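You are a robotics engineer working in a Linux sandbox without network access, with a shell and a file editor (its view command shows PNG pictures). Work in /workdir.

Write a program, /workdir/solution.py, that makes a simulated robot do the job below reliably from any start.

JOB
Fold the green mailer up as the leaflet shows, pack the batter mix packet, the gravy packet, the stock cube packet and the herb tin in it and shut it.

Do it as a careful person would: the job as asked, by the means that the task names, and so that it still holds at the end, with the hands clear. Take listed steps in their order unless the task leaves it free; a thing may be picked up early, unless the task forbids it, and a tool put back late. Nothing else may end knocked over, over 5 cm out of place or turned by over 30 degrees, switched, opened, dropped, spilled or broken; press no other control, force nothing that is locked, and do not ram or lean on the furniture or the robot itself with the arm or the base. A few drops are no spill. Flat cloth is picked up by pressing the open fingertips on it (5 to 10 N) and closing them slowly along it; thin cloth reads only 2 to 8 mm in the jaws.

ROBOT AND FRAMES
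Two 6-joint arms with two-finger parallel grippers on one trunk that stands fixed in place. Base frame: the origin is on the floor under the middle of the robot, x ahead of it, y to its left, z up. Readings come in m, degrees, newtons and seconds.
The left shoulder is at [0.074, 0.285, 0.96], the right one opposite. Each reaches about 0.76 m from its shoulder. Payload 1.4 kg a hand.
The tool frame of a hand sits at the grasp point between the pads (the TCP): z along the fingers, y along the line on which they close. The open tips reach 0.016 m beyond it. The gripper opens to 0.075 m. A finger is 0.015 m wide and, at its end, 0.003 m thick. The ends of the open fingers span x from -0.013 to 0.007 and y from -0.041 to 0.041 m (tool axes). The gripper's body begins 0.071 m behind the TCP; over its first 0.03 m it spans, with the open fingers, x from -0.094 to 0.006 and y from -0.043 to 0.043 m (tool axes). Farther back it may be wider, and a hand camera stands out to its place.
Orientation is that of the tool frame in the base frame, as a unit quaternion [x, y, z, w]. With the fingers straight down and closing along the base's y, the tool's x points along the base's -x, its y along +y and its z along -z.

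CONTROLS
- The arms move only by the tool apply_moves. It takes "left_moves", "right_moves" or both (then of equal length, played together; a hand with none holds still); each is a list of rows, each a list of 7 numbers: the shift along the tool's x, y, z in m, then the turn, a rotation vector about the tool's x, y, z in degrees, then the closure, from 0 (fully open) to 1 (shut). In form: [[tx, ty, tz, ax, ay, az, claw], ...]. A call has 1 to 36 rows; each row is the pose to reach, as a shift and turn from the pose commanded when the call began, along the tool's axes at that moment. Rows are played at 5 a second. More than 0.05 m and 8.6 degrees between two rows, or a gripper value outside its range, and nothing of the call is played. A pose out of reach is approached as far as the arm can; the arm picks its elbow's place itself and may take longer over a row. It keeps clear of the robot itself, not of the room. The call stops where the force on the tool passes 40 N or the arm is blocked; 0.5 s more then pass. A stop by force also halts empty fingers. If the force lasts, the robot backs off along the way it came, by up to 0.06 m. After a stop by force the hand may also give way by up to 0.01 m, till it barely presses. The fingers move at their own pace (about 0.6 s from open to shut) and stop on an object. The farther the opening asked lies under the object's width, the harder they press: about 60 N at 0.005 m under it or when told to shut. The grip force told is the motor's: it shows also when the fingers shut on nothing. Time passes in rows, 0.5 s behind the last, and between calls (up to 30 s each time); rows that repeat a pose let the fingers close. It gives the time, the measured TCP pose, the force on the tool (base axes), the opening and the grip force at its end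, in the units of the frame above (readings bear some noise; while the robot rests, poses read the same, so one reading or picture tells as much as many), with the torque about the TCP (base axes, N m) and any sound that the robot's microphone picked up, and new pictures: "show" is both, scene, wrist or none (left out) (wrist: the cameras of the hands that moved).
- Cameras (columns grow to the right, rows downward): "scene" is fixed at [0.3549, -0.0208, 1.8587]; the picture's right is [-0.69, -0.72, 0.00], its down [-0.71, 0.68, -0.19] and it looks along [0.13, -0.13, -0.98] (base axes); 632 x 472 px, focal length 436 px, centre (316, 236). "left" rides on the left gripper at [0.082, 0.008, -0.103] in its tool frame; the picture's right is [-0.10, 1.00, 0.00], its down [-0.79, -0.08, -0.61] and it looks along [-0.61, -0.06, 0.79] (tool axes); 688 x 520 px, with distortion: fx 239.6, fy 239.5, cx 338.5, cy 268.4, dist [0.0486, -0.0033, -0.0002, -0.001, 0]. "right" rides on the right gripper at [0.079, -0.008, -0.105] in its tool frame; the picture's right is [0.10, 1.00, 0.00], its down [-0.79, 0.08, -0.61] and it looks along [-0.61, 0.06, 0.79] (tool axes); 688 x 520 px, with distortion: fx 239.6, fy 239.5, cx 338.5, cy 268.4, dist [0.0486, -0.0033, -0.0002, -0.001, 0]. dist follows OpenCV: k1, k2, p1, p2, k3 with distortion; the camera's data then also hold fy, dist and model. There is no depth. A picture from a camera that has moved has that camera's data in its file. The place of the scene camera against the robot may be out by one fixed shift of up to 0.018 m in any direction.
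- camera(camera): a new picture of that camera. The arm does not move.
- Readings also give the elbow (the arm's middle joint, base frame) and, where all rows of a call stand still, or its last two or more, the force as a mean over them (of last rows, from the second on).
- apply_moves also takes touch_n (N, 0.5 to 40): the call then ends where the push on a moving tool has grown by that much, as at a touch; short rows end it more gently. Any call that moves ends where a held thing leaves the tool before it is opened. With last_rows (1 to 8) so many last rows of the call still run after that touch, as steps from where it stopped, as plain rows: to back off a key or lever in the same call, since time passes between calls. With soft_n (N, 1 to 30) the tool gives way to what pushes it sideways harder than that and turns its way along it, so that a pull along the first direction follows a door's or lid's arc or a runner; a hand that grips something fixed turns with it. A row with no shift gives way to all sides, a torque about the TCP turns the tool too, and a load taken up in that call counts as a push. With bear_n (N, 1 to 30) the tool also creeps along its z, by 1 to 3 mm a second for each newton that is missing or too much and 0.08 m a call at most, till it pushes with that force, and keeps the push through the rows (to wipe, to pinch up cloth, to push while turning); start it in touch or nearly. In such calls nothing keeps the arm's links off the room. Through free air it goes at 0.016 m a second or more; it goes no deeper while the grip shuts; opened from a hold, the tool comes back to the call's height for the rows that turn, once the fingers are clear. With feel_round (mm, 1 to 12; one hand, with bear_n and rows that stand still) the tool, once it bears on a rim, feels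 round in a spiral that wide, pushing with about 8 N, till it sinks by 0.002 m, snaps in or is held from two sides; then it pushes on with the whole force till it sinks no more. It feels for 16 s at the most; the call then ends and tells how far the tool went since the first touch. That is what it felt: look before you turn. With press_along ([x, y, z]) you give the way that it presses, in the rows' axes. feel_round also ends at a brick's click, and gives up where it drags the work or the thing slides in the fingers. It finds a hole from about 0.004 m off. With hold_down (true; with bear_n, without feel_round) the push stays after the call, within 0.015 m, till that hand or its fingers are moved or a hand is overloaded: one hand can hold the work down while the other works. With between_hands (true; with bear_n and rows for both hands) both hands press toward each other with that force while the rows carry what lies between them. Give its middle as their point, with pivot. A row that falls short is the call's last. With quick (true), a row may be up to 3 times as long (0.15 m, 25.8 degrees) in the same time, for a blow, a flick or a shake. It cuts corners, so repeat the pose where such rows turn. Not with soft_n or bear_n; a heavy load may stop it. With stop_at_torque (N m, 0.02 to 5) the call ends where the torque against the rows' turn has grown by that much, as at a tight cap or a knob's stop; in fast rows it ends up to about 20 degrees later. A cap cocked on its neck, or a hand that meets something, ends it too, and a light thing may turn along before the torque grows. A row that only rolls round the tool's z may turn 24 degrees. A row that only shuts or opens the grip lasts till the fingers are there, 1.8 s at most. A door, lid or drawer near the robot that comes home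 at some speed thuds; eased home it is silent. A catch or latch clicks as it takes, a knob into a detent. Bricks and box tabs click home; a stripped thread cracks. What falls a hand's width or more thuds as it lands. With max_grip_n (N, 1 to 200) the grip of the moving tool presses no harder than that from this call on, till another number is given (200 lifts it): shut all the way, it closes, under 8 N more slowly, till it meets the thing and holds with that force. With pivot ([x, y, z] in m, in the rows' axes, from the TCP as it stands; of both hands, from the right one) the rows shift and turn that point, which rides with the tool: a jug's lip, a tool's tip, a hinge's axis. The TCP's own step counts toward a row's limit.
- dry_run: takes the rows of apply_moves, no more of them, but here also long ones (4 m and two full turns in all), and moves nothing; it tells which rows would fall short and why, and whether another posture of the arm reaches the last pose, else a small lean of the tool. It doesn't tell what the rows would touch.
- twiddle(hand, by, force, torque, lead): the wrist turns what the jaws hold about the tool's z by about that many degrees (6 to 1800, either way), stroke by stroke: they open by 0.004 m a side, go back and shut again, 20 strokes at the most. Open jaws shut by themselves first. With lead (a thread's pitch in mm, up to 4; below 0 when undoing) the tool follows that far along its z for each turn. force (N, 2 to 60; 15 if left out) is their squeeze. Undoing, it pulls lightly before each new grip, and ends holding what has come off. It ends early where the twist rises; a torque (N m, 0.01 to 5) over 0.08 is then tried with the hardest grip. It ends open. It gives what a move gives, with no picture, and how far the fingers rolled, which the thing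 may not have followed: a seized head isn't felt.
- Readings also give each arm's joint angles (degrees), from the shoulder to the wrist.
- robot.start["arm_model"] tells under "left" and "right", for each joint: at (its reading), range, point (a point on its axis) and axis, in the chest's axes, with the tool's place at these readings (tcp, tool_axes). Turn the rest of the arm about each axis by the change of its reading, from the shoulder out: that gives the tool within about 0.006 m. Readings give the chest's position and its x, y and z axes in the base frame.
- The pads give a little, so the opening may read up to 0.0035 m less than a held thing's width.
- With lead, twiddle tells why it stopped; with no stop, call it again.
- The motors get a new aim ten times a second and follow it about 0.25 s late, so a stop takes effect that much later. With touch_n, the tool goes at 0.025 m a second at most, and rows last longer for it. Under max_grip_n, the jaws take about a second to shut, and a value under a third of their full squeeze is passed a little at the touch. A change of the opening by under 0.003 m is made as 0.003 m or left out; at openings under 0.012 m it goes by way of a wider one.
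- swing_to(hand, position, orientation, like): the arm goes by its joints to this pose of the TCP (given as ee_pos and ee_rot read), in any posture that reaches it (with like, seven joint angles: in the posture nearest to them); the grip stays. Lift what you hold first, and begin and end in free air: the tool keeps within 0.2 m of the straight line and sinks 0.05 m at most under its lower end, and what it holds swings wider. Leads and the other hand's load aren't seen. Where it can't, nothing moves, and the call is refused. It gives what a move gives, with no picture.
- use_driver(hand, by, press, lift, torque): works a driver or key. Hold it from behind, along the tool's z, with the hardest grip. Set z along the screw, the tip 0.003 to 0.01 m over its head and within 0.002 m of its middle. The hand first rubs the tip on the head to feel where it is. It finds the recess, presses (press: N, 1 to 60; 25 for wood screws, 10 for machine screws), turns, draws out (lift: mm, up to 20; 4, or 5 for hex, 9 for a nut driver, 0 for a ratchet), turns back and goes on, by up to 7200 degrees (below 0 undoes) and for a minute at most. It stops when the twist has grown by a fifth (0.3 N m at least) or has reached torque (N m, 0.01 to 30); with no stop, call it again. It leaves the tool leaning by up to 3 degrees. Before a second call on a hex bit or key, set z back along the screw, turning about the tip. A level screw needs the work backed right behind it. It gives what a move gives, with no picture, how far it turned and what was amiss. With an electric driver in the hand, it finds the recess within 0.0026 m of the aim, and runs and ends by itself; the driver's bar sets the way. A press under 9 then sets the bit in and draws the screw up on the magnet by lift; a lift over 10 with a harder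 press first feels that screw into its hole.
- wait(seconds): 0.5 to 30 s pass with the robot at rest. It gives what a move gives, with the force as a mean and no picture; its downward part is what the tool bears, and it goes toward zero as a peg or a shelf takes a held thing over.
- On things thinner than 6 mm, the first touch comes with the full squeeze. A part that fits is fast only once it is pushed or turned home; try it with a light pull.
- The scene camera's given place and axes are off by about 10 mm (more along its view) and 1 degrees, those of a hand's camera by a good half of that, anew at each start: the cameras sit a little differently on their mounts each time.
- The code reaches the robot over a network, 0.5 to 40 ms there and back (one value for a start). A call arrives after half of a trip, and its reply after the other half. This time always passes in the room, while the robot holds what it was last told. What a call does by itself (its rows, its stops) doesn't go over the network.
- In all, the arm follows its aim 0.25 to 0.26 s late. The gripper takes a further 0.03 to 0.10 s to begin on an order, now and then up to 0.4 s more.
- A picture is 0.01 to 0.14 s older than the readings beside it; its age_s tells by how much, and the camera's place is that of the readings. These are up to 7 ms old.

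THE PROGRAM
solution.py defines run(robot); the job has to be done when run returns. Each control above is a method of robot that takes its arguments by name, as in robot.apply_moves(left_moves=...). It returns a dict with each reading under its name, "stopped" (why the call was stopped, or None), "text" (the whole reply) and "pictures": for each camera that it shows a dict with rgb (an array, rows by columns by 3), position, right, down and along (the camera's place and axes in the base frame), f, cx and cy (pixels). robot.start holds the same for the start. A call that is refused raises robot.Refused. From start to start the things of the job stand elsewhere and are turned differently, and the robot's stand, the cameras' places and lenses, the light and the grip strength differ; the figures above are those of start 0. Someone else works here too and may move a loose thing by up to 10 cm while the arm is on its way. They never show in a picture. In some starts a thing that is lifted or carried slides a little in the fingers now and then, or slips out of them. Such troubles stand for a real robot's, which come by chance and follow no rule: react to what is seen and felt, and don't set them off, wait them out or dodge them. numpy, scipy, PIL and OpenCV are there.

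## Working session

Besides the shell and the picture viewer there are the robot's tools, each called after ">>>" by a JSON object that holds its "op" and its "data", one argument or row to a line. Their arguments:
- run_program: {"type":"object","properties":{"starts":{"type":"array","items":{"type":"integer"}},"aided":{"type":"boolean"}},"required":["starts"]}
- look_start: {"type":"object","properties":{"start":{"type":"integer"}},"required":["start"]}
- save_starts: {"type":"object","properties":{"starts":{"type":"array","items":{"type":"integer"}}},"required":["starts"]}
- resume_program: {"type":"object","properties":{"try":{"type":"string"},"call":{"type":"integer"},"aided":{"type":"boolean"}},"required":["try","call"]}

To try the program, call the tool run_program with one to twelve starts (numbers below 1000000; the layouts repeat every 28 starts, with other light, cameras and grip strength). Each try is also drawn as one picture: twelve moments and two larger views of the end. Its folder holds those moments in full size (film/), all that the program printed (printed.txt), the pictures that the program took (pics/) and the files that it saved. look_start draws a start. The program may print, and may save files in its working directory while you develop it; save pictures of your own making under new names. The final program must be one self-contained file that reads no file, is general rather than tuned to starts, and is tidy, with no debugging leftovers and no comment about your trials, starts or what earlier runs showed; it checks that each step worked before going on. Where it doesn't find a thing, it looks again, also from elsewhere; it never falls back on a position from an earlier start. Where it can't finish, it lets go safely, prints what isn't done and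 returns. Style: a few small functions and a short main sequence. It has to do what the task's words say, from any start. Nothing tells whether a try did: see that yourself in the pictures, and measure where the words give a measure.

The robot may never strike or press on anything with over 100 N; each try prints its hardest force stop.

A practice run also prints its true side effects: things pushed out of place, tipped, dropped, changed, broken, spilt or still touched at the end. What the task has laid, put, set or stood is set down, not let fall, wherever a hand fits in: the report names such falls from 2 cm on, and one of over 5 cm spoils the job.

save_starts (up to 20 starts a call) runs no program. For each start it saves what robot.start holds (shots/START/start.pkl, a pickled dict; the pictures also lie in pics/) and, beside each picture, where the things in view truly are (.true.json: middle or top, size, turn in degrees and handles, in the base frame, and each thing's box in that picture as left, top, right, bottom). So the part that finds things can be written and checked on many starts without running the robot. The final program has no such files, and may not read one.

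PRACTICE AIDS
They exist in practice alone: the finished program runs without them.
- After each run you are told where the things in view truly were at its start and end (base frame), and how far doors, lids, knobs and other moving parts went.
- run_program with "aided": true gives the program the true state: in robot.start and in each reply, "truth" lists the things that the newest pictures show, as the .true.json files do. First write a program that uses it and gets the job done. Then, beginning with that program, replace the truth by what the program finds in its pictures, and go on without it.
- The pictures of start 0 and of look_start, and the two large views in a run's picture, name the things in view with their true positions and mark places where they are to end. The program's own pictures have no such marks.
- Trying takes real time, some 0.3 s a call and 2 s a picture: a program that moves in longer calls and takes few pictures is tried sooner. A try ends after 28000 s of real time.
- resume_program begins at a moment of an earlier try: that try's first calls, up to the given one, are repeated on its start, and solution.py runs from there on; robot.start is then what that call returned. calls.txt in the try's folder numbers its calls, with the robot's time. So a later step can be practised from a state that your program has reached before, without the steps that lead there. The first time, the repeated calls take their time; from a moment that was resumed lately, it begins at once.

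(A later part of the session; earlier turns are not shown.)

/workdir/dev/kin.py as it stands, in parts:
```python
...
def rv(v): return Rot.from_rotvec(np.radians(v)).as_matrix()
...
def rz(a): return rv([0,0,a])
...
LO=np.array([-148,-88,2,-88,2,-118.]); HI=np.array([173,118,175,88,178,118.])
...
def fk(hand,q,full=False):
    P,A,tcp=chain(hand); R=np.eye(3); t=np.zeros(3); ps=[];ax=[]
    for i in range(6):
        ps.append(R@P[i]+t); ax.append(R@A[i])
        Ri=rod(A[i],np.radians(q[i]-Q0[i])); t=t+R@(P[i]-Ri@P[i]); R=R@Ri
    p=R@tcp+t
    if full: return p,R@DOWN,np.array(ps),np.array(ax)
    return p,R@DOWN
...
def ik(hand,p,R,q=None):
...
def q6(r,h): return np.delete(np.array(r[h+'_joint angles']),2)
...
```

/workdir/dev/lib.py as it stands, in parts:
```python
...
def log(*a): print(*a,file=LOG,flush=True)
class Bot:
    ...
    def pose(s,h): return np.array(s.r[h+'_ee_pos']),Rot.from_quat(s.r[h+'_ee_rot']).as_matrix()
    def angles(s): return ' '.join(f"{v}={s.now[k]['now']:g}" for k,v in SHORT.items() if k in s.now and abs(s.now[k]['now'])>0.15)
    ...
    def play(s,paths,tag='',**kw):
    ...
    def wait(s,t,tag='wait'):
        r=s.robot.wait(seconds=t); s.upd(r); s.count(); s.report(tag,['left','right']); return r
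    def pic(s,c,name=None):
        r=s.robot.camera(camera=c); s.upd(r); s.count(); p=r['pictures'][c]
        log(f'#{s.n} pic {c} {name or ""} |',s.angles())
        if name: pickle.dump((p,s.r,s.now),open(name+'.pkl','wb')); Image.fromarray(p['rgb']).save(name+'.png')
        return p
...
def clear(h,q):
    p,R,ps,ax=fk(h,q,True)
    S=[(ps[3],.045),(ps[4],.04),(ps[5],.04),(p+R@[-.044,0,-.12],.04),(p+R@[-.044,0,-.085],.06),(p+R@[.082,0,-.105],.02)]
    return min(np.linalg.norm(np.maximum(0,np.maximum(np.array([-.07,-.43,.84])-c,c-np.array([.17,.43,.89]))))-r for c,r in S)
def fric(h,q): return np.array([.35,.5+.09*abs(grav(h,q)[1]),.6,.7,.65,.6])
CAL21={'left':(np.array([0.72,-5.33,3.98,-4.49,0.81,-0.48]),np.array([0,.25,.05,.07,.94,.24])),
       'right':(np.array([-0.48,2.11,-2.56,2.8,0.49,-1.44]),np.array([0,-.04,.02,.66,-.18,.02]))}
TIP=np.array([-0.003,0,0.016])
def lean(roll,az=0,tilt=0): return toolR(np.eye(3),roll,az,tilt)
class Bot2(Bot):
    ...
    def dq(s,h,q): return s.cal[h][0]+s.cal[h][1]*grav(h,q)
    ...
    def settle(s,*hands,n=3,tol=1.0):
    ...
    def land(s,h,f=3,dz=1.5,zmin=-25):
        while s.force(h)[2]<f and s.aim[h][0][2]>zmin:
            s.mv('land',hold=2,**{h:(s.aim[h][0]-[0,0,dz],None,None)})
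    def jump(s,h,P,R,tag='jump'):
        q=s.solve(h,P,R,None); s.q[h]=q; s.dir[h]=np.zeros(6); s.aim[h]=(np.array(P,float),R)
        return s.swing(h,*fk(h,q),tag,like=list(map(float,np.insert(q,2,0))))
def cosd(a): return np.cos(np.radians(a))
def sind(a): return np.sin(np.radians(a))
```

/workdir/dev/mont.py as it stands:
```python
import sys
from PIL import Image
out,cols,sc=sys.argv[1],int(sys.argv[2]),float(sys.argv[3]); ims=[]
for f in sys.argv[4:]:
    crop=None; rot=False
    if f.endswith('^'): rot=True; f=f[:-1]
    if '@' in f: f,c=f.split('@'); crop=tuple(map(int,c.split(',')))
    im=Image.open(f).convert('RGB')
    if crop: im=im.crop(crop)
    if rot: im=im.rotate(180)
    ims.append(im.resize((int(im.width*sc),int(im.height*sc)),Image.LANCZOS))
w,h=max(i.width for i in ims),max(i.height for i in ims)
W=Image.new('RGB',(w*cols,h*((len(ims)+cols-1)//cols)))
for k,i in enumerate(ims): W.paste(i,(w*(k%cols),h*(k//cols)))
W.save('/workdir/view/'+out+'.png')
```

View /workdir/view/leaf.png

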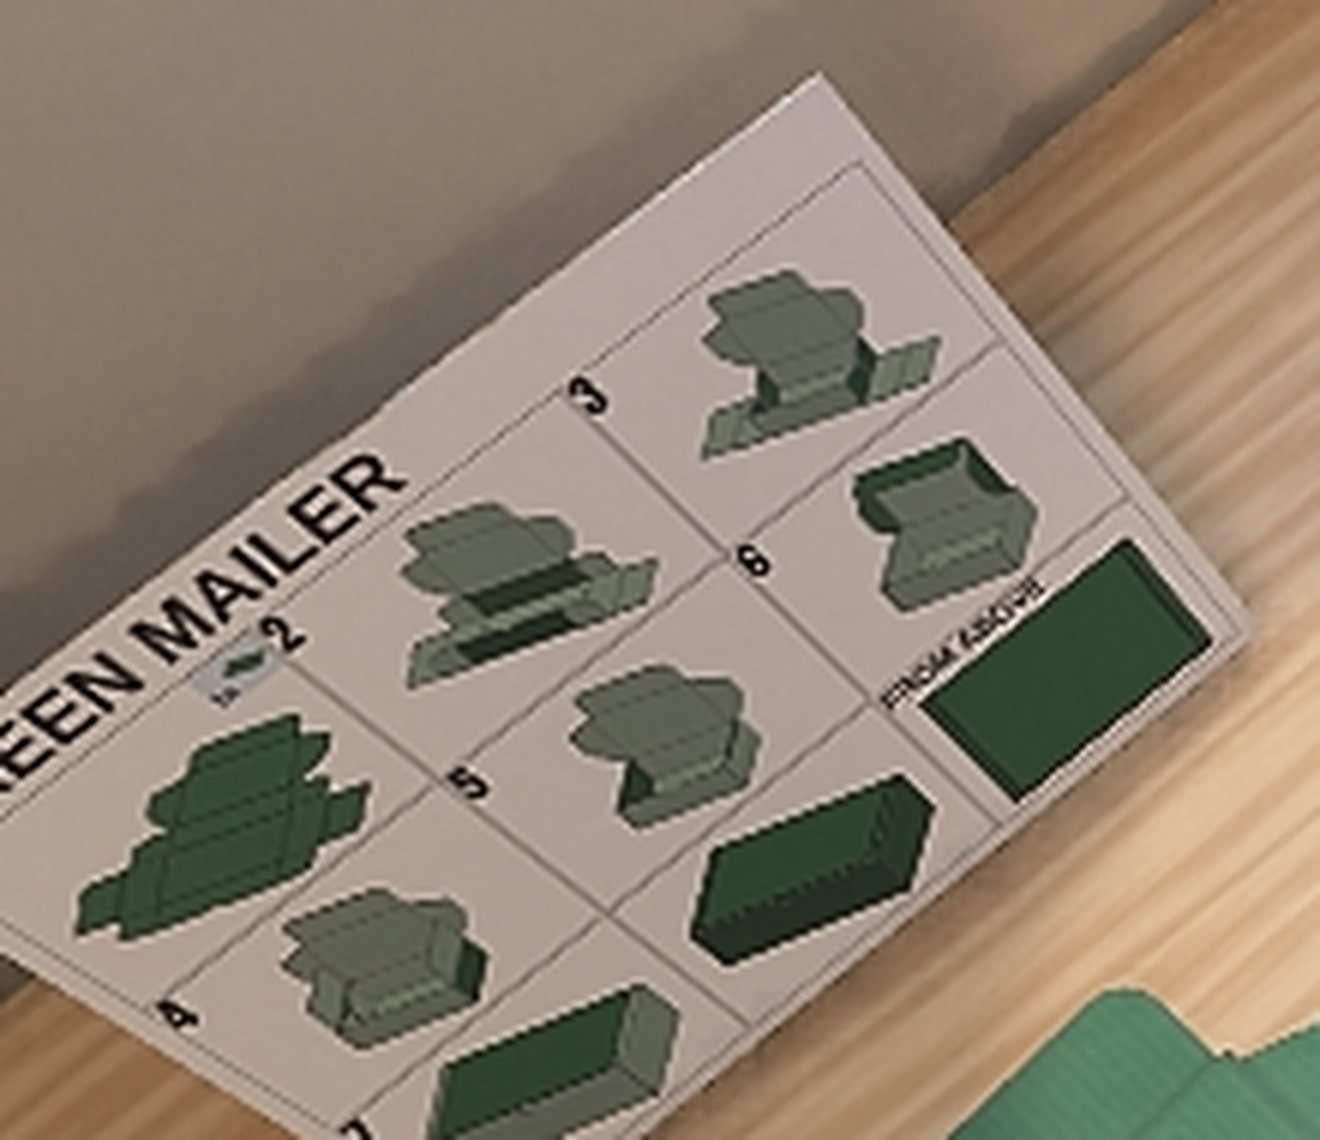

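```bash
cd /workdir; python3 dev/mont.py all 7 0.42 $(for s in $(seq 0 27); do ls shots/$s/pics/000_scene.png; done); python3 - <<'E'
import json
t=json.load(open(f'/workdir/shots/21/pics/000_scene.true.json'))
for k,v in t.items():
    if k!='things': print(k,v)
for x in t['things']: print(x)
E
```

```text
time_s 0.0
{'name': 'green mailer', 'centre': [0.414, 0.092, 0.741], 'size': [0.216, 0.133, 0.003], 'yaw': -101.0, 'tilt': 0, 'foot_top_z': [0.74, 0.743], 'box': [232, 112, 292, 199]}
{'name': 'batter mix packet', 'centre': [0.533, -0.244, 0.755], 'size': [0.085, 0.048, 0.022], 'yaw': -33.0, 'tilt': 0, 'foot_top_z': [0.744, 0.766], 'box': [327, 259, 371, 292]}
{'name': 'green mailer inside', 'top': [0.418, 0.091, 0.743], 'size': [0.172, 0.106], 'yaw': -101.0}
{'name': 'gravy packet', 'centre': [0.489, -0.304, 0.754], 'size': [0.075, 0.042, 0.021], 'yaw': -38.0, 'tilt': 0, 'foot_top_z': [0.744, 0.765], 'box': [317, 291, 357, 323]}
{'name': 'stock cube packet', 'centre': [0.445, -0.363, 0.753], 'size': [0.07, 0.034, 0.019], 'yaw': -34.0, 'tilt': 0, 'foot_top_z': [0.744, 0.763], 'box': [306, 326, 343, 353]}
{'name': 'herb tin', 'centre': [0.401, -0.423, 0.754], 'size': [0.058, 0.04, 0.02], 'yaw': -39.0, 'tilt': 0, 'foot_top_z': [0.744, 0.764], 'box': [295, 359, 328, 388]}
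{'name': 'green mailer right front ear', 'centre': [0.291, -0.021, 0.741], 'handles': [[0.29, -0.046, 0.741]], 'moves': 'turns', 'axis': [-0.98, 0.2, 0.0], 'pivot': [0.295, 0.009, 0.741], 'now': -0.0, 'shut_open': [90.0, 0.0], 'box': [207, 198, 233, 225]}
{'name': 'green mailer front wall', 'centre': [0.317, 0.112, 0.741], 'moves': 'turns', 'axis': [0.2, 0.98, 0.0], 'pivot': [0.348, 0.105, 0.741], 'now': 0.0, 'shut_open': [90.0, 0.0], 'box': [206, 116, 234, 200]}
{'name': 'green mailer right outer wall', 'centre': [0.386, -0.046, 0.741], 'moves': 'turns', 'axis': [-0.98, 0.2, 0.0], 'pivot': [0.392, -0.014, 0.741], 'now': 0.0, 'shut_open': [90.0, 0.0], 'box': [233, 196, 293, 225]}
{'name': 'green mailer right wall top', 'centre': [0.378, -0.081, 0.741], 'moves': 'turns', 'axis': [-0.98, 0.2, 0.0], 'pivot': [0.379, -0.078, 0.741], 'now': 0.0, 'shut_open': [90.0, 0.0], 'box': [246, 223, 292, 228]}
{'name': 'green mailer right inner wall', 'centre': [0.371, -0.116, 0.741], 'handles': [[0.366, -0.14, 0.741]], 'moves': 'turns', 'axis': [-0.98, 0.2, 0.0], 'pivot': [0.378, -0.085, 0.741], 'now': 0.0, 'shut_open': [90.0, 0.0], 'box': [247, 226, 290, 238]}
{'name': 'green mailer right back ear', 'centre': [0.483, -0.06, 0.741], 'handles': [[0.474, -0.083, 0.741]], 'moves': 'turns', 'axis': [-0.98, 0.2, 0.0], 'pivot': [0.49, -0.031, 0.741], 'now': 0.0, 'shut_open': [90.0, 0.0], 'box': [293, 193, 318, 220]}
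{'name': 'small steel tray', 'centre': [0.469, -0.331, 0.746], 'size': [0.15, 0.3, 0.012], 'yaw': -36.0, 'tilt': 0, 'foot_top_z': [0.74, 0.752], 'box': [274, 248, 385, 402]}
{'name': 'green mailer left front ear', 'centre': [0.345, 0.243, 0.741], 'handles': [[0.354, 0.267, 0.741]], 'moves': 'turns', 'axis': [0.98, -0.2, 0.0], 'pivot': [0.337, 0.214, 0.741], 'now': -0.0, 'shut_open': [90.0, 0.0], 'box': [207, 94, 231, 117]}
{'name': 'green mailer back wall', 'centre': [0.511, 0.072, 0.741], 'moves': 'turns', 'axis': [-0.2, -0.98, 0.0], 'pivot': [0.479, 0.079, 0.741], 'now': -0.0, 'shut_open': [90.0, 0.0], 'box': [287, 112, 319, 195]}
{'name': 'green mailer left outer wall', 'centre': [0.442, 0.23, 0.741], 'moves': 'turns', 'axis': [0.98, -0.2, 0.0], 'pivot': [0.435, 0.198, 0.741], 'now': 0.0, 'shut_open': [90.0, 0.0], 'box': [231, 88, 287, 115]}
```

View /workdir/view/all.png

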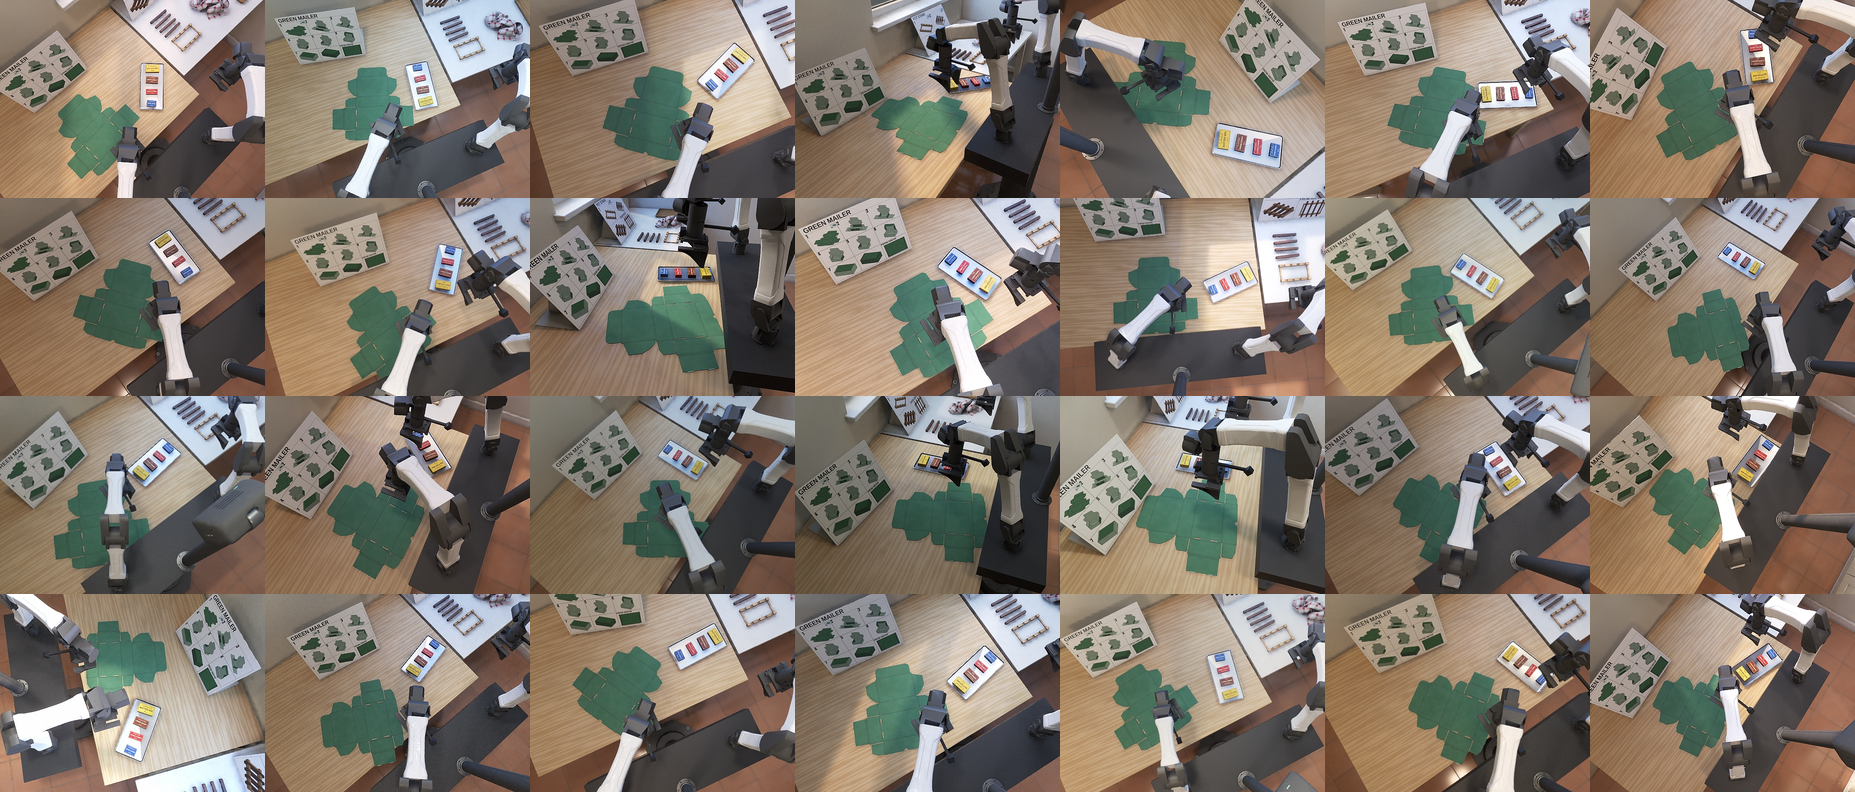

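```bash
cd /workdir; cat >> dev/lib.py <<'E'
KP=np.array([80,80,80,10,10,10.])
class Bot3(Bot2):
    "adds a working point on the tool (pt) and a force fed forward there (F), both per hand"
    def __init__(s,robot,state=None,cal=CAL21):
        s.pt={h:TIP.copy() for h in cal}; s.F={h:np.zeros(3) for h in cal}
        Bot2.__init__(s,robot,None,cal)
        if state:
            s.__dict__.update(pickle.load(open(state,'rb')))
    def count(s):
        s.n+=1; os.makedirs('st',exist_ok=True)
        pickle.dump({k:getattr(s,k) for k in 'cmd claw q dir aim o M n pt F'.split()},open(f'st/{s.n}.pkl','wb'))
        pickle.dump({k:v for k,v in s.r.items() if k!='pictures'},open(f'st/r{s.n}.pkl','wb'))
    def use(s,h,y=0,x=-3,z=16):
        new=np.array([x,y,z])/1000; P,R=s.aim[h]; s.aim[h]=(P+R@(new-s.pt[h])*1000,R); s.pt[h]=new
    def tipm(s,h):
        q=ik(h,*s.pose(h),q6(s.r,h))[0]; p,R=fk(h,q+s.dq(h,q)); return s.M.T@(p+R@s.pt[h]-s.o)*1000,s.M.T@R
    def solve(s,h,P,R,q):
        R=s.M@R; qt,e=ik(h,s.o+s.M@np.array(P)/1000-R@s.pt[h],R,None if q is None else q+s.dq(h,q))
        q=qt-s.cal[h][0]; q=qt-s.dq(h,q)
        if e>1e-3 or np.any(q<LO+1) or np.any(q>HI-1): log('   IK!',h,np.round(P),round(e,4),q.round())
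        c=clear(h,qt)
        if c<0.01: log('   PLATFORM!',h,np.round(P),round(c,3))
        return q
    def dforce(s,h,q,F):
        p,R,ps,ax=fk(h,q,True); return np.degrees(np.cross(ax,p+R@s.pt[h]-ps)@(s.M@F)/KP)
    def mv(s,tag='',step=25,turn=5,hold=1,left=None,right=None,fstep=1.5,**kw):
        "waypoints (P,R,claw[,F])"
        W={h:w if isinstance(w,list) else [w] for h,w in(('left',left),('right',right)) if w is not None}
        cur={h:(*s.aim[h],s.claw[h],s.F[h]) for h in W}; paths={h:[] for h in W}
        for i in range(max(len(w) for w in W.values())):
            tg={h:tuple(c if v is None else np.array(v,float) for v,c in zip((*w[min(i,len(w)-1)],None),cur[h])) for h,w in W.items()}
            d={h:Rot.from_matrix(cur[h][1].T@tg[h][1]).as_rotvec(degrees=True) for h in W}
            n=int(np.ceil(max([1]+[max(np.linalg.norm(tg[h][0]-cur[h][0])/step,np.linalg.norm(d[h])/turn,np.linalg.norm(tg[h][3]-cur[h][3])/fstep) for h in W])-1e-6))
            for h in W:
                c,t=cur[h],tg[h]
                for k in range(1,n+1):
                    f=k/n; paths[h].append((c[0]+f*(t[0]-c[0]),c[1]@rv(f*d[h]),c[2]+f*(t[2]-c[2]),c[3]+f*(t[3]-c[3])))
                cur[h]=paths[h][-1]
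        rows={}
        for h in W:
            rows[h]=[]
            for P,R,c,F in paths[h]+[paths[h][-1]]*hold:
                q=s.solve(h,P,R,s.q[h]); s.dir[h]=np.clip(s.dir[h]+np.clip((q-s.q[h])/0.3,-1,1),-1,1); s.q[h]=q
                rows[h].append((*fk(h,np.clip(q+s.ff*fric(h,q)*s.dir[h]+s.dforce(h,q,F),LO,HI)),c))
            s.aim[h]=cur[h][:2]; s.F[h]=cur[h][3]
        return s.play(rows,tag,**kw)
    def report(s,tag,hands):
        t=f"#{s.n} {tag}"
        for h in hands:
            P,R=s.tipm(h); e=P-s.aim[h][0]; er=Rot.from_matrix(R@s.aim[h][1].T).as_rotvec(degrees=True)
            f=lambda v:' '.join(str(int(round(x))) for x in v)
            t+=f" | {h[0]}({P[0]:.0f} {P[1]:.1f} {P[2]:.1f}) e({f(e)}) r({f(er)}) F({f(s.M.T@s.r[h+'_contact_force'])}) g{s.r[h+'_finger_gap']*1000:.0f}"
        m=s.now.get('green mailer')
        if m:
            d=s.M.T@(np.array(m['centre'])-s.o)*1000; y=m['yaw']-np.degrees(np.arctan2(s.M[1,0],s.M[0,0]))
            t+=f" | M({d[0]:.0f} {d[1]:.0f} {d[2]:.0f} y{y:.0f} t{m['tilt']})"
        log(t,s.angles(),('STOP '+str(s.r['stopped'])) if s.r['stopped'] else '',[f'{k}:{v}' for k,v in s.r.items() if 'sound' in k or 'heard' in k] or '')
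E
cat > solution.py <<'E'
import sys; sys.path.insert(0,'/workdir/dev')
from lib import *
def run(robot):
    b=Bot3(robot); b.M=rz(-101.3)
    Rr=lean(120,170,30); Rl=lean(0,90,8)
    sg=-np.sign((Rl@[0,1,0])[1]); b.use('left',37.5*sg)
    b.jump('left',(-50,-150,120),Rl)
    b.jump('right',(80,10,120),Rr)
    b.mv(left=((-50,-142,20),Rl,0),right=((80,10,20),Rr,1),hold=2)
    b.mv('hold',step=5,right=((80,10,3),Rr,1,(0,0,-8)))
    b.mv(step=3,left=((-50,-142,7),Rl,0)); b.settle('left',n=2)
    b.land('left',f=2.5,dz=1)
    b.pic('left','a')
    for f in (1.5,3,4.5,6,7.5):
        b.mv('pre',left=(None,None,None,(0,f,0)))
    b.pic('left','b')
    P=b.tipm('left')[0]; z=b.aim['left'][0][2]
    b.mv('re',left=((-50,P[1],z),None,None,(0,5,0)))
    for j in range(1,9):
        b.mv('lift',step=1,left=((-50,P[1],z+2*j),None,None))
    b.pic('left','c')
E
python3 dev/mock.py 21; grep '!' /tmp/mock/log.txt
```

```text
mock done 56 calls 57 s
```

>>> {"op": "run_program", "data": {
  "starts": [21],
  "aided": true
}}

```text
start 21: the program ran to its end; ended at 28 s after 27 calls; force stops 0; side effects: kit box is still touched; picture: runs/014_start21/film.png
truly, at the start (base frame, m): green mailer middle [0.414, 0.092, 0.741], turned -101.0 degrees; batter mix packet middle [0.533, -0.244, 0.755], turned -33.0 degrees; green mailer inside top [0.418, 0.091, 0.743], turned -101.0 degrees; gravy packet middle [0.489, -0.304, 0.754], turned -38.0 degrees; stock cube packet middle [0.445, -0.363, 0.753], turned -34.0 degrees; herb tin middle [0.401, -0.423, 0.754], turned -39.0 degrees; green mailer right front ear middle [0.291, -0.021, 0.741], turned to -0.0 degrees (shut 90.0, open 0.0); green mailer front wall middle [0.317, 0.112, 0.741], turned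 to 0.0 degrees (shut 90.0, open 0.0); green mailer right outer wall middle [0.386, -0.046, 0.741], turned to 0.0 degrees (shut 90.0, open 0.0); green mailer right wall top middle [0.378, -0.081, 0.741], turned to 0.0 degrees (shut 90.0, open 0.0); green mailer right inner wall middle [0.371, -0.116, 0.741], turned to 0.0 degrees (shut 90.0, open 0.0); green mailer right back ear middle [0.483, -0.06, 0.741], turned to 0.0 degrees (shut 90.0, open 0.0); small steel tray middle [0.469, -0.331, 0.746], turned -36.0 degrees; green mailer left front ear middle [0.345, 0.243, 0.741], turned to -0.0 degrees (shut 90.0, open 0.0); green mailer back wall middle [0.511, 0.072, 0.741], turned to -0.0 degrees (shut 90.0, open 0.0); green mailer left outer wall middle [0.442, 0.23, 0.741], turned to 0.0 degrees (shut 90.0, open 0.0)
truly, at the end (base frame, m): green mailer middle [0.43, 0.089, 0.741], turned -108.0 degrees; batter mix packet middle [0.533, -0.244, 0.755], turned -33.0 degrees; green mailer inside top [0.434, 0.088, 0.743], turned -108.0 degrees; gravy packet middle [0.489, -0.304, 0.754], turned -38.0 degrees; stock cube packet middle [0.445, -0.363, 0.753], turned -34.0 degrees; herb tin middle [0.401, -0.423, 0.754], turned -39.0 degrees; green mailer right outer wall middle [0.386, -0.044, 0.742], turned to 0.0 degrees (shut 90.0, open 0.0); green mailer front wall middle [0.336, 0.12, 0.742], turned to 0.0 degrees (shut 90.0, open 0.0); green mailer right wall top middle [0.374, -0.079, 0.742], turned to -0.0 degrees (shut 90.0, open 0.0); green mailer right back ear middle [0.48, -0.069, 0.742], turned to 0.0 degrees (shut 90.0, open 0.0); green mailer right front ear middle [0.295, -0.008, 0.742], turned to 0.0 degrees (shut 90.0, open 0.0); green mailer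 left front ear middle [0.379, 0.248, 0.742], turned to 0.0 degrees (shut 90.0, open 0.0); green mailer right inner wall middle [0.363, -0.112, 0.742], turned to -0.0 degrees (shut 90.0, open 0.0); green mailer left outer wall middle [0.474, 0.223, 0.741], turned to -0.0 degrees (shut 90.0, open 0.0); green mailer back wall middle [0.524, 0.058, 0.741], turned to 0.0 degrees (shut 90.0, open 0.0); green mailer left wall top middle [0.485, 0.257, 0.741], turned to 0.0 degrees (shut 90.0, open 0.0)
truly, parts that move: green mailer right front ear turns from 90 (shut) to 0 (open) degrees: -0 at the start, -0 to -0 on the way, 0 at the end; green mailer front wall turns from 90 (shut) to 0 (open) degrees: 0 at the start, 0 to 0.3 on the way, 0 at the end; green mailer right outer wall turns from 90 (shut) to 0 (open) degrees: 0 at the start, 0 to 0 on the way, 0 at the end; green mailer right wall top turns from 90 (shut) to 0 (open) degrees: 0 at the start, 0 to 0 on the way, -0 at the end; green mailer right inner wall turns from 90 (shut) to 0 (open) degrees: 0 at the start, 0 to 0 on the way, -0 at the end; green mailer right back ear turns from 90 (shut) to 0 (open) degrees: 0 at the start, 0 to 0 on the way, 0 at the end; green mailer left front ear turns from 90 (shut) to 0 (open) degrees: -0 at the start, -0 to -0 on the way, 0 at the end; green mailer back wall turns from 90 (shut) to 0 (open) degrees: -0 at the start, -0 to -0 on the way, 0 at the end
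```

```bash
cd /workdir; cat runs/014_start21/log.txt; python3 dev/mont.py m 3 1.5 runs/014_start21/{a,b,c}.png@180,130,560,420^
```

```text
#1 jump | l(-46 -159.8 118.2) e(4 -10 -2) r(-2 0 4) F(1 1 2) g75 | M(0 0 1 y0 t0)   
#2 jump | r(99 -8.3 107.3) e(19 -18 -13) r(-2 -5 2) F(1 -1 0) g75 | M(0 0 1 y0 t0)   
#3  | l(-49 -146.0 16.0) e(1 -4 -4) r(-1 0 0) F(1 -1 0) g75 | r(80 7.9 19.4) e(0 -2 -1) r(0 -1 1) F(0 1 1) g0 | M(0 0 1 y0 t0)   
#4 hold | r(86 2.3 3.5) e(6 -8 0) r(-1 -1 1) F(2 0 15) g0 | M(0 0 1 y0 t0)   
#5  | l(-49 -142.9 6.3) e(1 -1 -1) r(0 0 0) F(1 -1 1) g75 | M(0 0 1 y0 t0)   
#6 settle | l(-49 -142.4 6.3) e(1 0 -1) r(0 0 0) F(1 1 -1) g75 | M(0 0 1 y0 t0)   
#7 settle | l(-50 -142.5 6.4) e(0 0 -1) r(0 0 0) F(1 1 -1) g75 | M(0 0 1 y0 t0)   
#8 land | l(-50 -141.3 6.0) e(0 1 0) r(0 0 0) F(0 1 0) g75 | M(0 0 1 y0 t0)   
#9 land | l(-50 -142.4 5.1) e(0 0 0) r(0 0 0) F(-1 0 1) g75 | M(0 0 1 y0 t0)   
#10 land | l(-51 -143.3 3.9) e(-1 -1 0) r(0 0 0) F(1 -1 4) g75 | M(0 0 1 y0 t0)   
#11 pic left a | 
#12 pre | l(-50 -142.9 3.8) e(0 -1 0) r(0 0 0) F(1 -2 4) g75 | M(0 0 1 y0 t0)   
#13 pre | l(-50 -142.5 3.7) e(0 -1 0) r(0 0 0) F(2 -4 5) g75 | M(0 0 1 y0 t0)   
#14 pre | l(-49 -142.1 3.7) e(1 0 0) r(0 0 0) F(0 -4 4) g75 | M(0 0 1 y0 t0)   
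#15 pre | l(-51 -126.4 4.6) e(-1 16 1) r(4 0 1) F(-1 -4 0) g75 | M(0 3 1 y-2 t0) F=0.3  
#16 pre | l(-52 -121.0 5.1) e(-2 21 1) r(5 1 1) F(-2 -5 1) g75 | M(-0 7 1 y-3 t0)   
#17 pic left b | 
#18 re | l(-42 -77.7 13.3) e(8 43 9) r(9 -1 0) F(0 -2 0) g75 | M(-0 16 1 y-7 t0)   
#19 lift | l(-43 -79.0 13.2) e(7 42 7) r(9 -1 -1) F(0 0 -1) g75 | M(-0 16 1 y-7 t0)   
#20 lift | l(-42 -78.2 15.3) e(8 43 7) r(9 -1 -1) F(1 0 -1) g75 | M(-0 16 1 y-7 t0)   
#21 lift | l(-42 -78.4 17.0) e(8 43 7) r(9 -1 -1) F(0 0 0) g75 | M(-0 16 1 y-7 t0)   
#22 lift | l(-43 -80.1 18.7) e(7 41 7) r(9 -1 -1) F(1 1 -2) g75 | M(-0 16 1 y-7 t0)   
#23 lift | l(-43 -78.5 21.7) e(7 43 8) r(9 -1 0) F(0 0 -1) g75 | M(-0 16 1 y-7 t0)   
#24 lift | l(-43 -79.1 23.0) e(7 42 7) r(9 -1 0) F(0 1 -2) g75 | M(-0 16 1 y-7 t0)   
#25 lift | l(-43 -79.5 24.0) e(7 42 6) r(9 -1 -1) F(1 0 -2) g75 | M(-0 16 1 y-7 t0)   
#26 lift | l(-44 -80.2 25.7) e(6 41 6) r(9 -1 -1) F(0 0 -2) g75 | M(-0 16 1 y-7 t0)   
#27 pic left c | 
```

View /workdir/view/m.png

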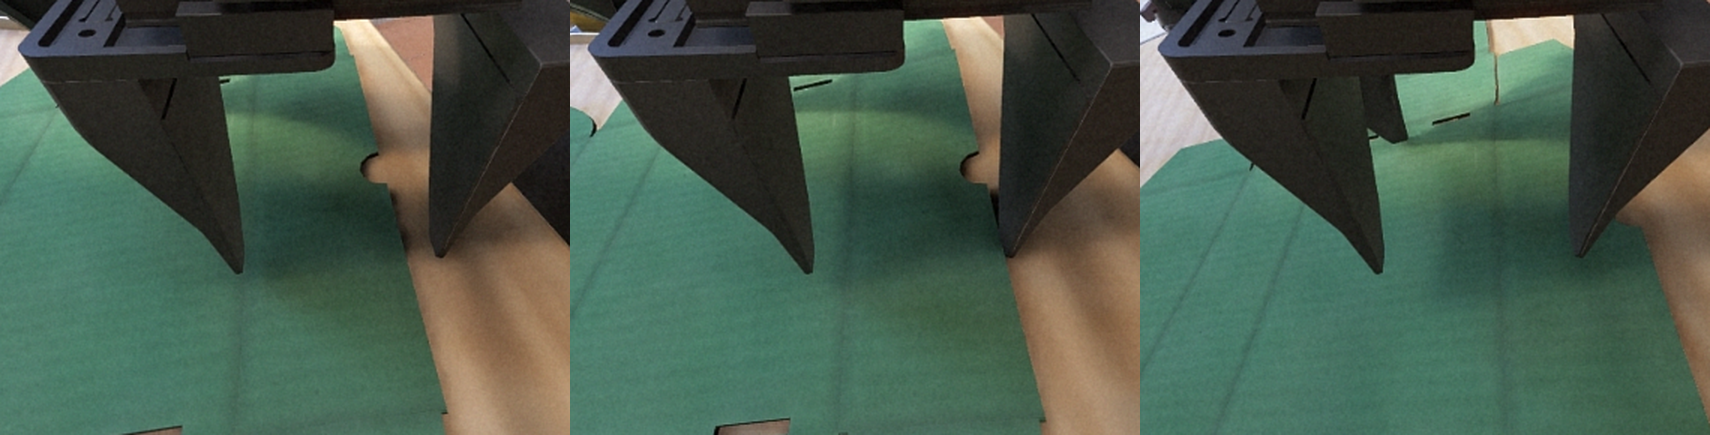

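```bash
cd /workdir; cat > solution.py <<'E'
import sys; sys.path.insert(0,'/workdir/dev')
from lib import *
def run(robot):
    b=Bot3(robot); b.M=rz(-101.3)
    Rl=lean(70,30,15); Rr=lean(90,180,12)
    sg=np.sign((Rr@[0,1,0])[0]); b.use('right',37.5*sg)
    b.jump('left',(0,0,120),Rl)
    b.jump('right',(255,0,120),Rr)
    b.mv(right=((255,0,20),Rr,0),left=((0,0,20),Rl,1),hold=2)
    b.mv(step=5,left=((0,0,5),Rl,1))
    b.mv('hold',left=(None,None,None,(0,0,-10)))
    b.mv(step=3,right=((251,0,7),Rr,0)); b.settle('right',n=2)
    b.land('right',f=2.5,dz=1)
    b.pic('right','a')
    for f in (3,4.5,6,7.5):
        b.mv('pre',right=(None,None,None,(-f,0,0)))
    b.pic('right','b')
    P=b.aim['right'][0]
    for j in range(1,11):
        b.mv('lift',step=1,right=(P+(0,0,1.5*j),None,None))
    b.pic('right','c')
E
python3 dev/mock.py 21; grep '!' /tmp/mock/log.txt
```

```text
mock done 57 calls 58 s
```

>>> {"op": "run_program", "data": {
  "starts": [21],
  "aided": true
}}

```text
start 21: the program ran to its end; ended at 36 s after 34 calls; force stops 0; side effects: kit box is still touched; kit box right inner is still touched; picture: runs/015_start21/film.png
truly, at the start (base frame, m): green mailer middle [0.414, 0.092, 0.741], turned -101.0 degrees; batter mix packet middle [0.533, -0.244, 0.755], turned -33.0 degrees; green mailer inside top [0.418, 0.091, 0.743], turned -101.0 degrees; gravy packet middle [0.489, -0.304, 0.754], turned -38.0 degrees; stock cube packet middle [0.445, -0.363, 0.753], turned -34.0 degrees; herb tin middle [0.401, -0.423, 0.754], turned -39.0 degrees; green mailer right front ear middle [0.291, -0.021, 0.741], turned to -0.0 degrees (shut 90.0, open 0.0); green mailer front wall middle [0.317, 0.112, 0.741],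 turned to 0.0 degrees (shut 90.0, open 0.0); green mailer right outer wall middle [0.386, -0.046, 0.741], turned to 0.0 degrees (shut 90.0, open 0.0); green mailer right wall top middle [0.378, -0.081, 0.741], turned to 0.0 degrees (shut 90.0, open 0.0); green mailer right inner wall middle [0.371, -0.116, 0.741], turned to 0.0 degrees (shut 90.0, open 0.0); green mailer right back ear middle [0.483, -0.06, 0.741], turned to 0.0 degrees (shut 90.0, open 0.0); small steel tray middle [0.469, -0.331, 0.746], turned -36.0 degrees; green mailer left front ear middle [0.345, 0.243, 0.741], turned to -0.0 degrees (shut 90.0, open 0.0); green mailer back wall middle [0.511, 0.072, 0.741], turned to -0.0 degrees (shut 90.0, open 0.0); green mailer left outer wall middle [0.442, 0.23, 0.741], turned to 0.0 degrees (shut 90.0, open 0.0)
truly, at the end (base frame, m): green mailer middle [0.414, 0.092, 0.741], turned -101.0 degrees; batter mix packet middle [0.533, -0.244, 0.755], turned -33.0 degrees; green mailer inside top [0.418, 0.091, 0.743], turned -101.0 degrees; gravy packet middle [0.489, -0.304, 0.754], turned -38.0 degrees; stock cube packet middle [0.445, -0.363, 0.753], turned -34.0 degrees; herb tin middle [0.401, -0.423, 0.754], turned -39.0 degrees; green mailer right inner wall middle [0.371, -0.116, 0.747], turned to 1.2 degrees (shut 90.0, open 0.0); green mailer right wall top middle [0.378, -0.081, 0.744], turned to 1.4 degrees (shut 90.0, open 0.0); green mailer right outer wall middle [0.386, -0.046, 0.743], turned to 2.4 degrees (shut 90.0, open 0.0); green mailer front wall middle [0.317, 0.112, 0.742], turned to 0.0 degrees (shut 90.0, open 0.0); green mailer back wall middle [0.511, 0.072, 0.742], turned to 0.0 degrees (shut 90.0, open 0.0); green mailer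 right back ear middle [0.483, -0.06, 0.742], turned to 0.0 degrees (shut 90.0, open 0.0); green mailer right front ear middle [0.291, -0.021, 0.742], turned to 0.0 degrees (shut 90.0, open 0.0); green mailer left outer wall middle [0.442, 0.23, 0.741], turned to 0.0 degrees (shut 90.0, open 0.0); green mailer left front ear middle [0.345, 0.244, 0.742], turned to -0.0 degrees (shut 90.0, open 0.0); green mailer left back ear middle [0.536, 0.205, 0.742], turned to 0.0 degrees (shut 90.0, open 0.0)
truly, parts that move: green mailer right front ear turns from 90 (shut) to 0 (open) degrees: -0 at the start, -0 to -0 on the way, 0 at the end; green mailer front wall turns from 90 (shut) to 0 (open) degrees: 0 at the start, 0 to 0 on the way, 0 at the end; green mailer right outer wall turns from 90 (shut) to 0 (open) degrees: 0 at the start, 0 to 2.4 on the way, 2.4 at the end; green mailer right wall top turns from 90 (shut) to 0 (open) degrees: 0 at the start, 0 to 1.4 on the way, 1.4 at the end; green mailer right inner wall turns from 90 (shut) to 0 (open) degrees: 0 at the start, 0 to 1.2 on the way, 1.2 at the end; green mailer right back ear turns from 90 (shut) to 0 (open) degrees: 0 at the start, 0 to 0 on the way, 0 at the end; green mailer left front ear turns from 90 (shut) to 0 (open) degrees: -0 at the start, -0 to -0 on the way, -0 at the end; green mailer back wall turns from 90 (shut) to 0 (open) degrees: -0 at the start, -0 to -0 on the way, 0 at the end
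```

```bash
cd /workdir; R=$(ls -d runs/* | tail -1); cat $R/log.txt; python3 dev/mont.py m 3 1.5 $R/{a,b,c}.png@130,130,510,420^
```

```text
#1 jump | l(-9 -3.0 126.0) e(-9 -3 6) r(-1 2 6) F(0 0 2) g75 | M(0 0 1 y0 t0)   
#2 jump | r(268 -6.6 122.4) e(13 -7 2) r(-1 -3 3) F(-2 0 0) g75 | M(0 0 1 y0 t0)   
#3  | l(-3 -0.5 14.2) e(-3 -1 -6) r(0 1 1) F(0 0 0) g0 | r(256 0.8 19.0) e(1 1 -1) r(0 -1 1) F(-1 1 0) g75 | M(0 0 1 y0 t0)   
#4  | l(-3 1.3 7.5) e(-3 1 2) r(0 0 1) F(-1 -1 3) g0 | M(0 0 1 y0 t0)   
#5 hold | l(-4 1.1 6.5) e(-4 1 2) r(0 1 1) F(0 -1 15) g0 | M(0 0 1 y0 t0)   
#6  | r(252 1.0 6.8) e(1 1 0) r(0 -1 0) F(0 0 1) g75 | M(0 0 1 y0 t0)   
#7 settle | r(252 -1.5 4.8) e(1 -2 -2) r(0 0 0) F(-1 0 0) g75 | M(0 0 1 y0 t0)   
#8 settle | r(251 -1.9 5.1) e(0 -2 -2) r(0 0 0) F(0 -2 1) g75 | M(0 0 1 y0 t0)   
#9 land | r(252 -2.5 3.9) e(1 -3 -2) r(0 0 0) F(1 -1 1) g75 | M(0 0 1 y0 t0)   
#10 land | r(252 -2.4 3.9) e(1 -2 -1) r(0 0 0) F(1 -2 0) g75 | M(0 0 1 y0 t0)   
#11 land | r(251 -1.7 3.8) e(0 -2 0) r(0 0 0) F(0 -1 1) g75 | M(0 0 1 y0 t0)   
#12 land | r(251 -1.3 2.4) e(0 -1 -1) r(0 0 0) F(0 -1 1) g75 | M(0 0 1 y0 t0)   
#13 land | r(251 -1.1 1.0) e(0 -1 -1) r(0 0 0) F(0 -1 1) g75 | M(0 0 1 y0 t0)   
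#14 land | r(250 0.3 0.8) e(-1 0 0) r(0 0 0) F(1 -1 1) g75 | M(0 0 1 y0 t0)   
#15 land | r(249 0.3 -0.2) e(-2 0 0) r(0 0 0) F(1 0 2) g75 | M(0 0 1 y0 t0)   
#16 land | r(249 0.3 -0.4) e(-2 0 1) r(0 0 0) F(0 0 2) g75 | M(0 0 1 y0 t0)   
#17 land | r(250 0.4 -0.4) e(-1 0 2) r(0 0 0) F(0 0 3) g75 | M(0 0 1 y0 t0)   
#18 pic right a | 
#19 pre | r(249 0.6 -0.2) e(-2 1 2) r(0 0 0) F(2 -1 4) g75 | M(0 0 1 y0 t0)   
#20 pre | r(248 0.5 0.1) e(-3 1 2) r(0 0 0) F(2 0 4) g75 | M(0 0 1 y0 t0)   
#21 pre | r(241 1.5 0.1) e(-10 1 2) r(0 2 1) F(4 -1 2) g75 | M(0 0 1 y0 t0)   
#22 pre | r(240 1.6 0.5) e(-11 2 2) r(1 2 1) F(6 -1 2) g75 | M(0 0 1 y0 t0)   
#23 pic right b | 
#24 lift | r(240 1.7 0.8) e(-11 2 1) r(1 2 1) F(6 -2 1) g75 | M(0 0 1 y0 t0)   
#25 lift | r(240 1.9 1.4) e(-11 2 0) r(1 2 1) F(6 0 0) g75 | M(0 0 1 y0 t0)   
#26 lift | r(240 2.0 1.8) e(-11 2 -1) r(1 2 1) F(5 0 0) g75 | M(0 0 1 y0 t0)   
#27 lift | r(240 2.0 1.8) e(-11 2 -2) r(1 2 1) F(5 0 -1) g75 | M(0 0 1 y0 t0)   
#28 lift | r(240 1.9 2.0) e(-11 2 -3) r(1 2 1) F(6 1 0) g75 | M(0 0 1 y0 t0)   
#29 lift | r(240 1.9 4.5) e(-11 2 -3) r(0 2 1) F(6 1 -1) g75 | M(0 0 1 y0 t0) RO=1.1  
#30 lift | r(240 2.1 6.2) e(-11 2 -2) r(0 2 1) F(6 1 -1) g75 | M(0 0 1 y0 t0) RO=1.6 RT=0.3  
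#31 lift | r(240 2.1 7.1) e(-11 2 -3) r(0 2 1) F(5 0 -1) g75 | M(0 0 1 y0 t0) RO=1.8 RT=0.5 RI=0.3  
#32 lift | r(240 2.3 8.5) e(-11 2 -3) r(0 2 1) F(4 0 -2) g75 | M(0 0 1 y0 t0) RO=2 RT=0.9 RI=0.6  
#33 lift | r(240 2.1 10.5) e(-11 2 -2) r(0 2 1) F(4 0 -2) g75 | M(0 0 1 y0 t0) RO=2.4 RT=1.4 RI=1.2  
#34 pic right c | RO=2.4 RT=1.4 RI=1.2
```

View /workdir/view/m.png

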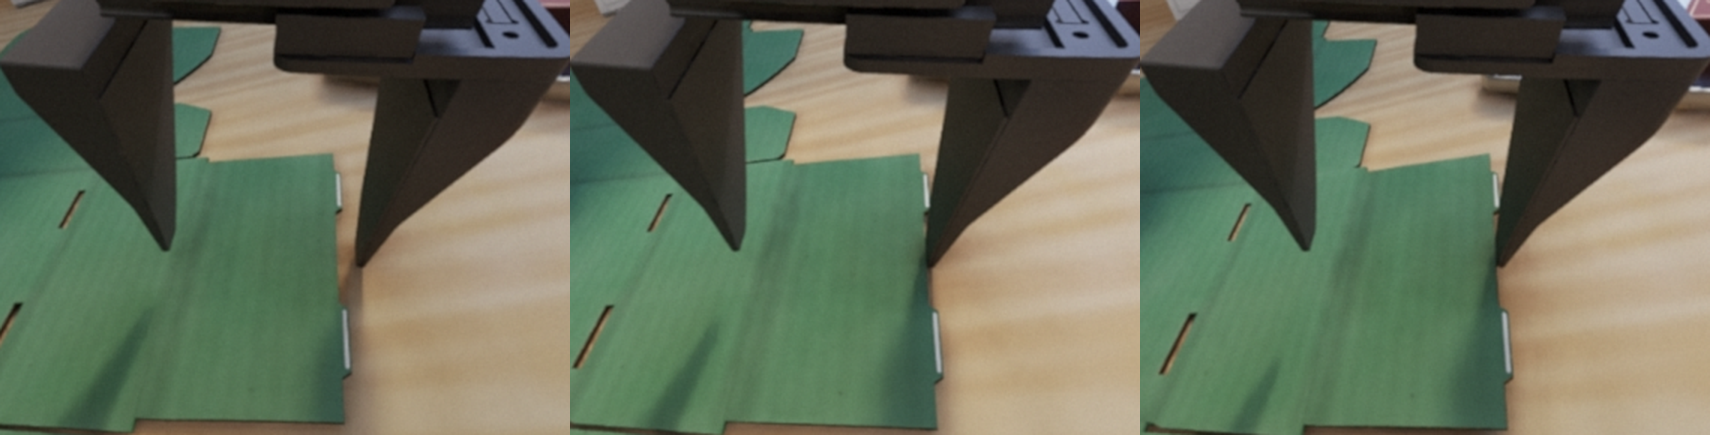

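```bash
cd /workdir; cat > solution.py <<'E'
import sys; sys.path.insert(0,'/workdir/dev')
from lib import *
def run(robot):
    b=Bot3(robot,'/workdir/runs/015_start21/st/34.pkl')
    for a in (6,10,15,20,30,40,50,60,70,80):
        f=min(4,10-a/8)*(a<65)
        b.mv(f'arc{a}',step=3,right=((108+132*cosd(a),1,132*sind(a)),None,None,(-f*cosd(a),0,-f*sind(a))))
        if a in(30,60,80): b.pic('right',f'a{a}')
    b.pic('left','l'); b.pic('scene','s')
    b.mv('back',step=10,right=((200,0,135),None,None))
    b.mv('back',step=10,right=((260,0,135),None,None))
    b.wait(1); b.wait(5); b.wait(20)
    b.pic('right','e')
E
cat > dev/show.sh <<'E'
R=$(ls -d /workdir/runs/* | tail -1); echo $R; cat $R/log.txt | cut -c1-230 | tail -n ${1:-200}
E
chmod +x dev/show.sh
```

```text
(no output)
```

>>> {"op": "resume_program", "data": {
  "try": "015_start21",
  "call": 34,
  "aided": true
}}

```text
start 21: the program ran to its end; ended at 89 s after 21 calls; force stops 0; side effects: kit box is still touched; picture: runs/016_start21/film.png
truly, at the start (base frame, m): green mailer middle [0.414, 0.092, 0.741], turned -101.0 degrees; batter mix packet middle [0.533, -0.244, 0.755], turned -33.0 degrees; green mailer inside top [0.418, 0.091, 0.743], turned -101.0 degrees; gravy packet middle [0.489, -0.304, 0.754], turned -38.0 degrees; stock cube packet middle [0.445, -0.363, 0.753], turned -34.0 degrees; herb tin middle [0.401, -0.423, 0.754], turned -39.0 degrees; green mailer right front ear middle [0.291, -0.021, 0.741], turned to -0.0 degrees (shut 90.0, open 0.0); green mailer front wall middle [0.317, 0.112, 0.741], turned to 0.0 degrees (shut 90.0, open 0.0); green mailer right outer wall middle [0.386, -0.046, 0.741], turned to 0.0 degrees (shut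 90.0, open 0.0); green mailer right wall top middle [0.378, -0.081, 0.741], turned to 0.0 degrees (shut 90.0, open 0.0); green mailer right inner wall middle [0.371, -0.116, 0.741], turned to 0.0 degrees (shut 90.0, open 0.0); green mailer right back ear middle [0.483, -0.06, 0.741], turned to 0.0 degrees (shut 90.0, open 0.0); small steel tray middle [0.469, -0.331, 0.746], turned -36.0 degrees; green mailer left front ear middle [0.345, 0.243, 0.741], turned to -0.0 degrees (shut 90.0, open 0.0); green mailer back wall middle [0.511, 0.072, 0.741], turned to -0.0 degrees (shut 90.0, open 0.0); green mailer left outer wall middle [0.442, 0.23, 0.741], turned to 0.0 degrees (shut 90.0, open 0.0)
truly, at the end (base frame, m): green mailer middle [0.414, 0.092, 0.741], turned -101.0 degrees; batter mix packet middle [0.533, -0.244, 0.755], turned -33.0 degrees; green mailer inside top [0.418, 0.091, 0.743], turned -101.0 degrees; gravy packet middle [0.489, -0.304, 0.754], turned -38.0 degrees; stock cube packet middle [0.445, -0.363, 0.753], turned -34.0 degrees; herb tin middle [0.401, -0.423, 0.754], turned -39.0 degrees; green mailer front wall middle [0.317, 0.111, 0.742], turned to 0.0 degrees (shut 90.0, open 0.0); green mailer back wall middle [0.511, 0.072, 0.741], turned to 0.0 degrees (shut 90.0, open 0.0); green mailer left outer wall middle [0.442, 0.23, 0.741], turned to 0.0 degrees (shut 90.0, open 0.0); green mailer right outer wall middle [0.386, -0.046, 0.742], turned to 0.6 degrees (shut 90.0, open 0.0); green mailer right inner wall middle [0.371, -0.116, 0.742], turned to -0.2 degrees (shut 90.0, open 0.0); green mailer right wall top middle [0.378, -0.082, 0.742], turned to -0.5 degrees (shut 90.0, open 0.0); green mailer left front ear middle [0.345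, 0.243, 0.742], turned to 0.0 degrees (shut 90.0, open 0.0); green mailer left back ear middle [0.536, 0.205, 0.741], turned to 0.0 degrees (shut 90.0, open 0.0); green mailer left wall top middle [0.449, 0.265, 0.741], turned to -0.0 degrees (shut 90.0, open 0.0); green mailer right front ear middle [0.291, -0.021, 0.742], turned to 0.0 degrees (shut 90.0, open 0.0)
truly, parts that move: green mailer right front ear turns from 90 (shut) to 0 (open) degrees: -0 at the start, -0 to -0 on the way, 0 at the end; green mailer front wall turns from 90 (shut) to 0 (open) degrees: 0 at the start, 0 to 0 on the way, 0 at the end; green mailer right outer wall turns from 90 (shut) to 0 (open) degrees: 0 at the start, 0 to 7.7 on the way, 0.6 at the end; green mailer right wall top turns from 90 (shut) to 0 (open) degrees: 0 at the start, -0.5 to 8.6 on the way, -0.5 at the end; green mailer right inner wall turns from 90 (shut) to 0 (open) degrees: 0 at the start, -0.2 to 8.1 on the way, -0.2 at the end; green mailer right back ear turns from 90 (shut) to 0 (open) degrees: 0 at the start, 0 to 0 on the way, 0 at the end; green mailer left front ear turns from 90 (shut) to 0 (open) degrees: -0 at the start, -0 to -0 on the way, 0 at the end; green mailer back wall turns from 90 (shut) to 0 (open) degrees: -0 at the start, -0 to -0 on the way, 0 at the end
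```

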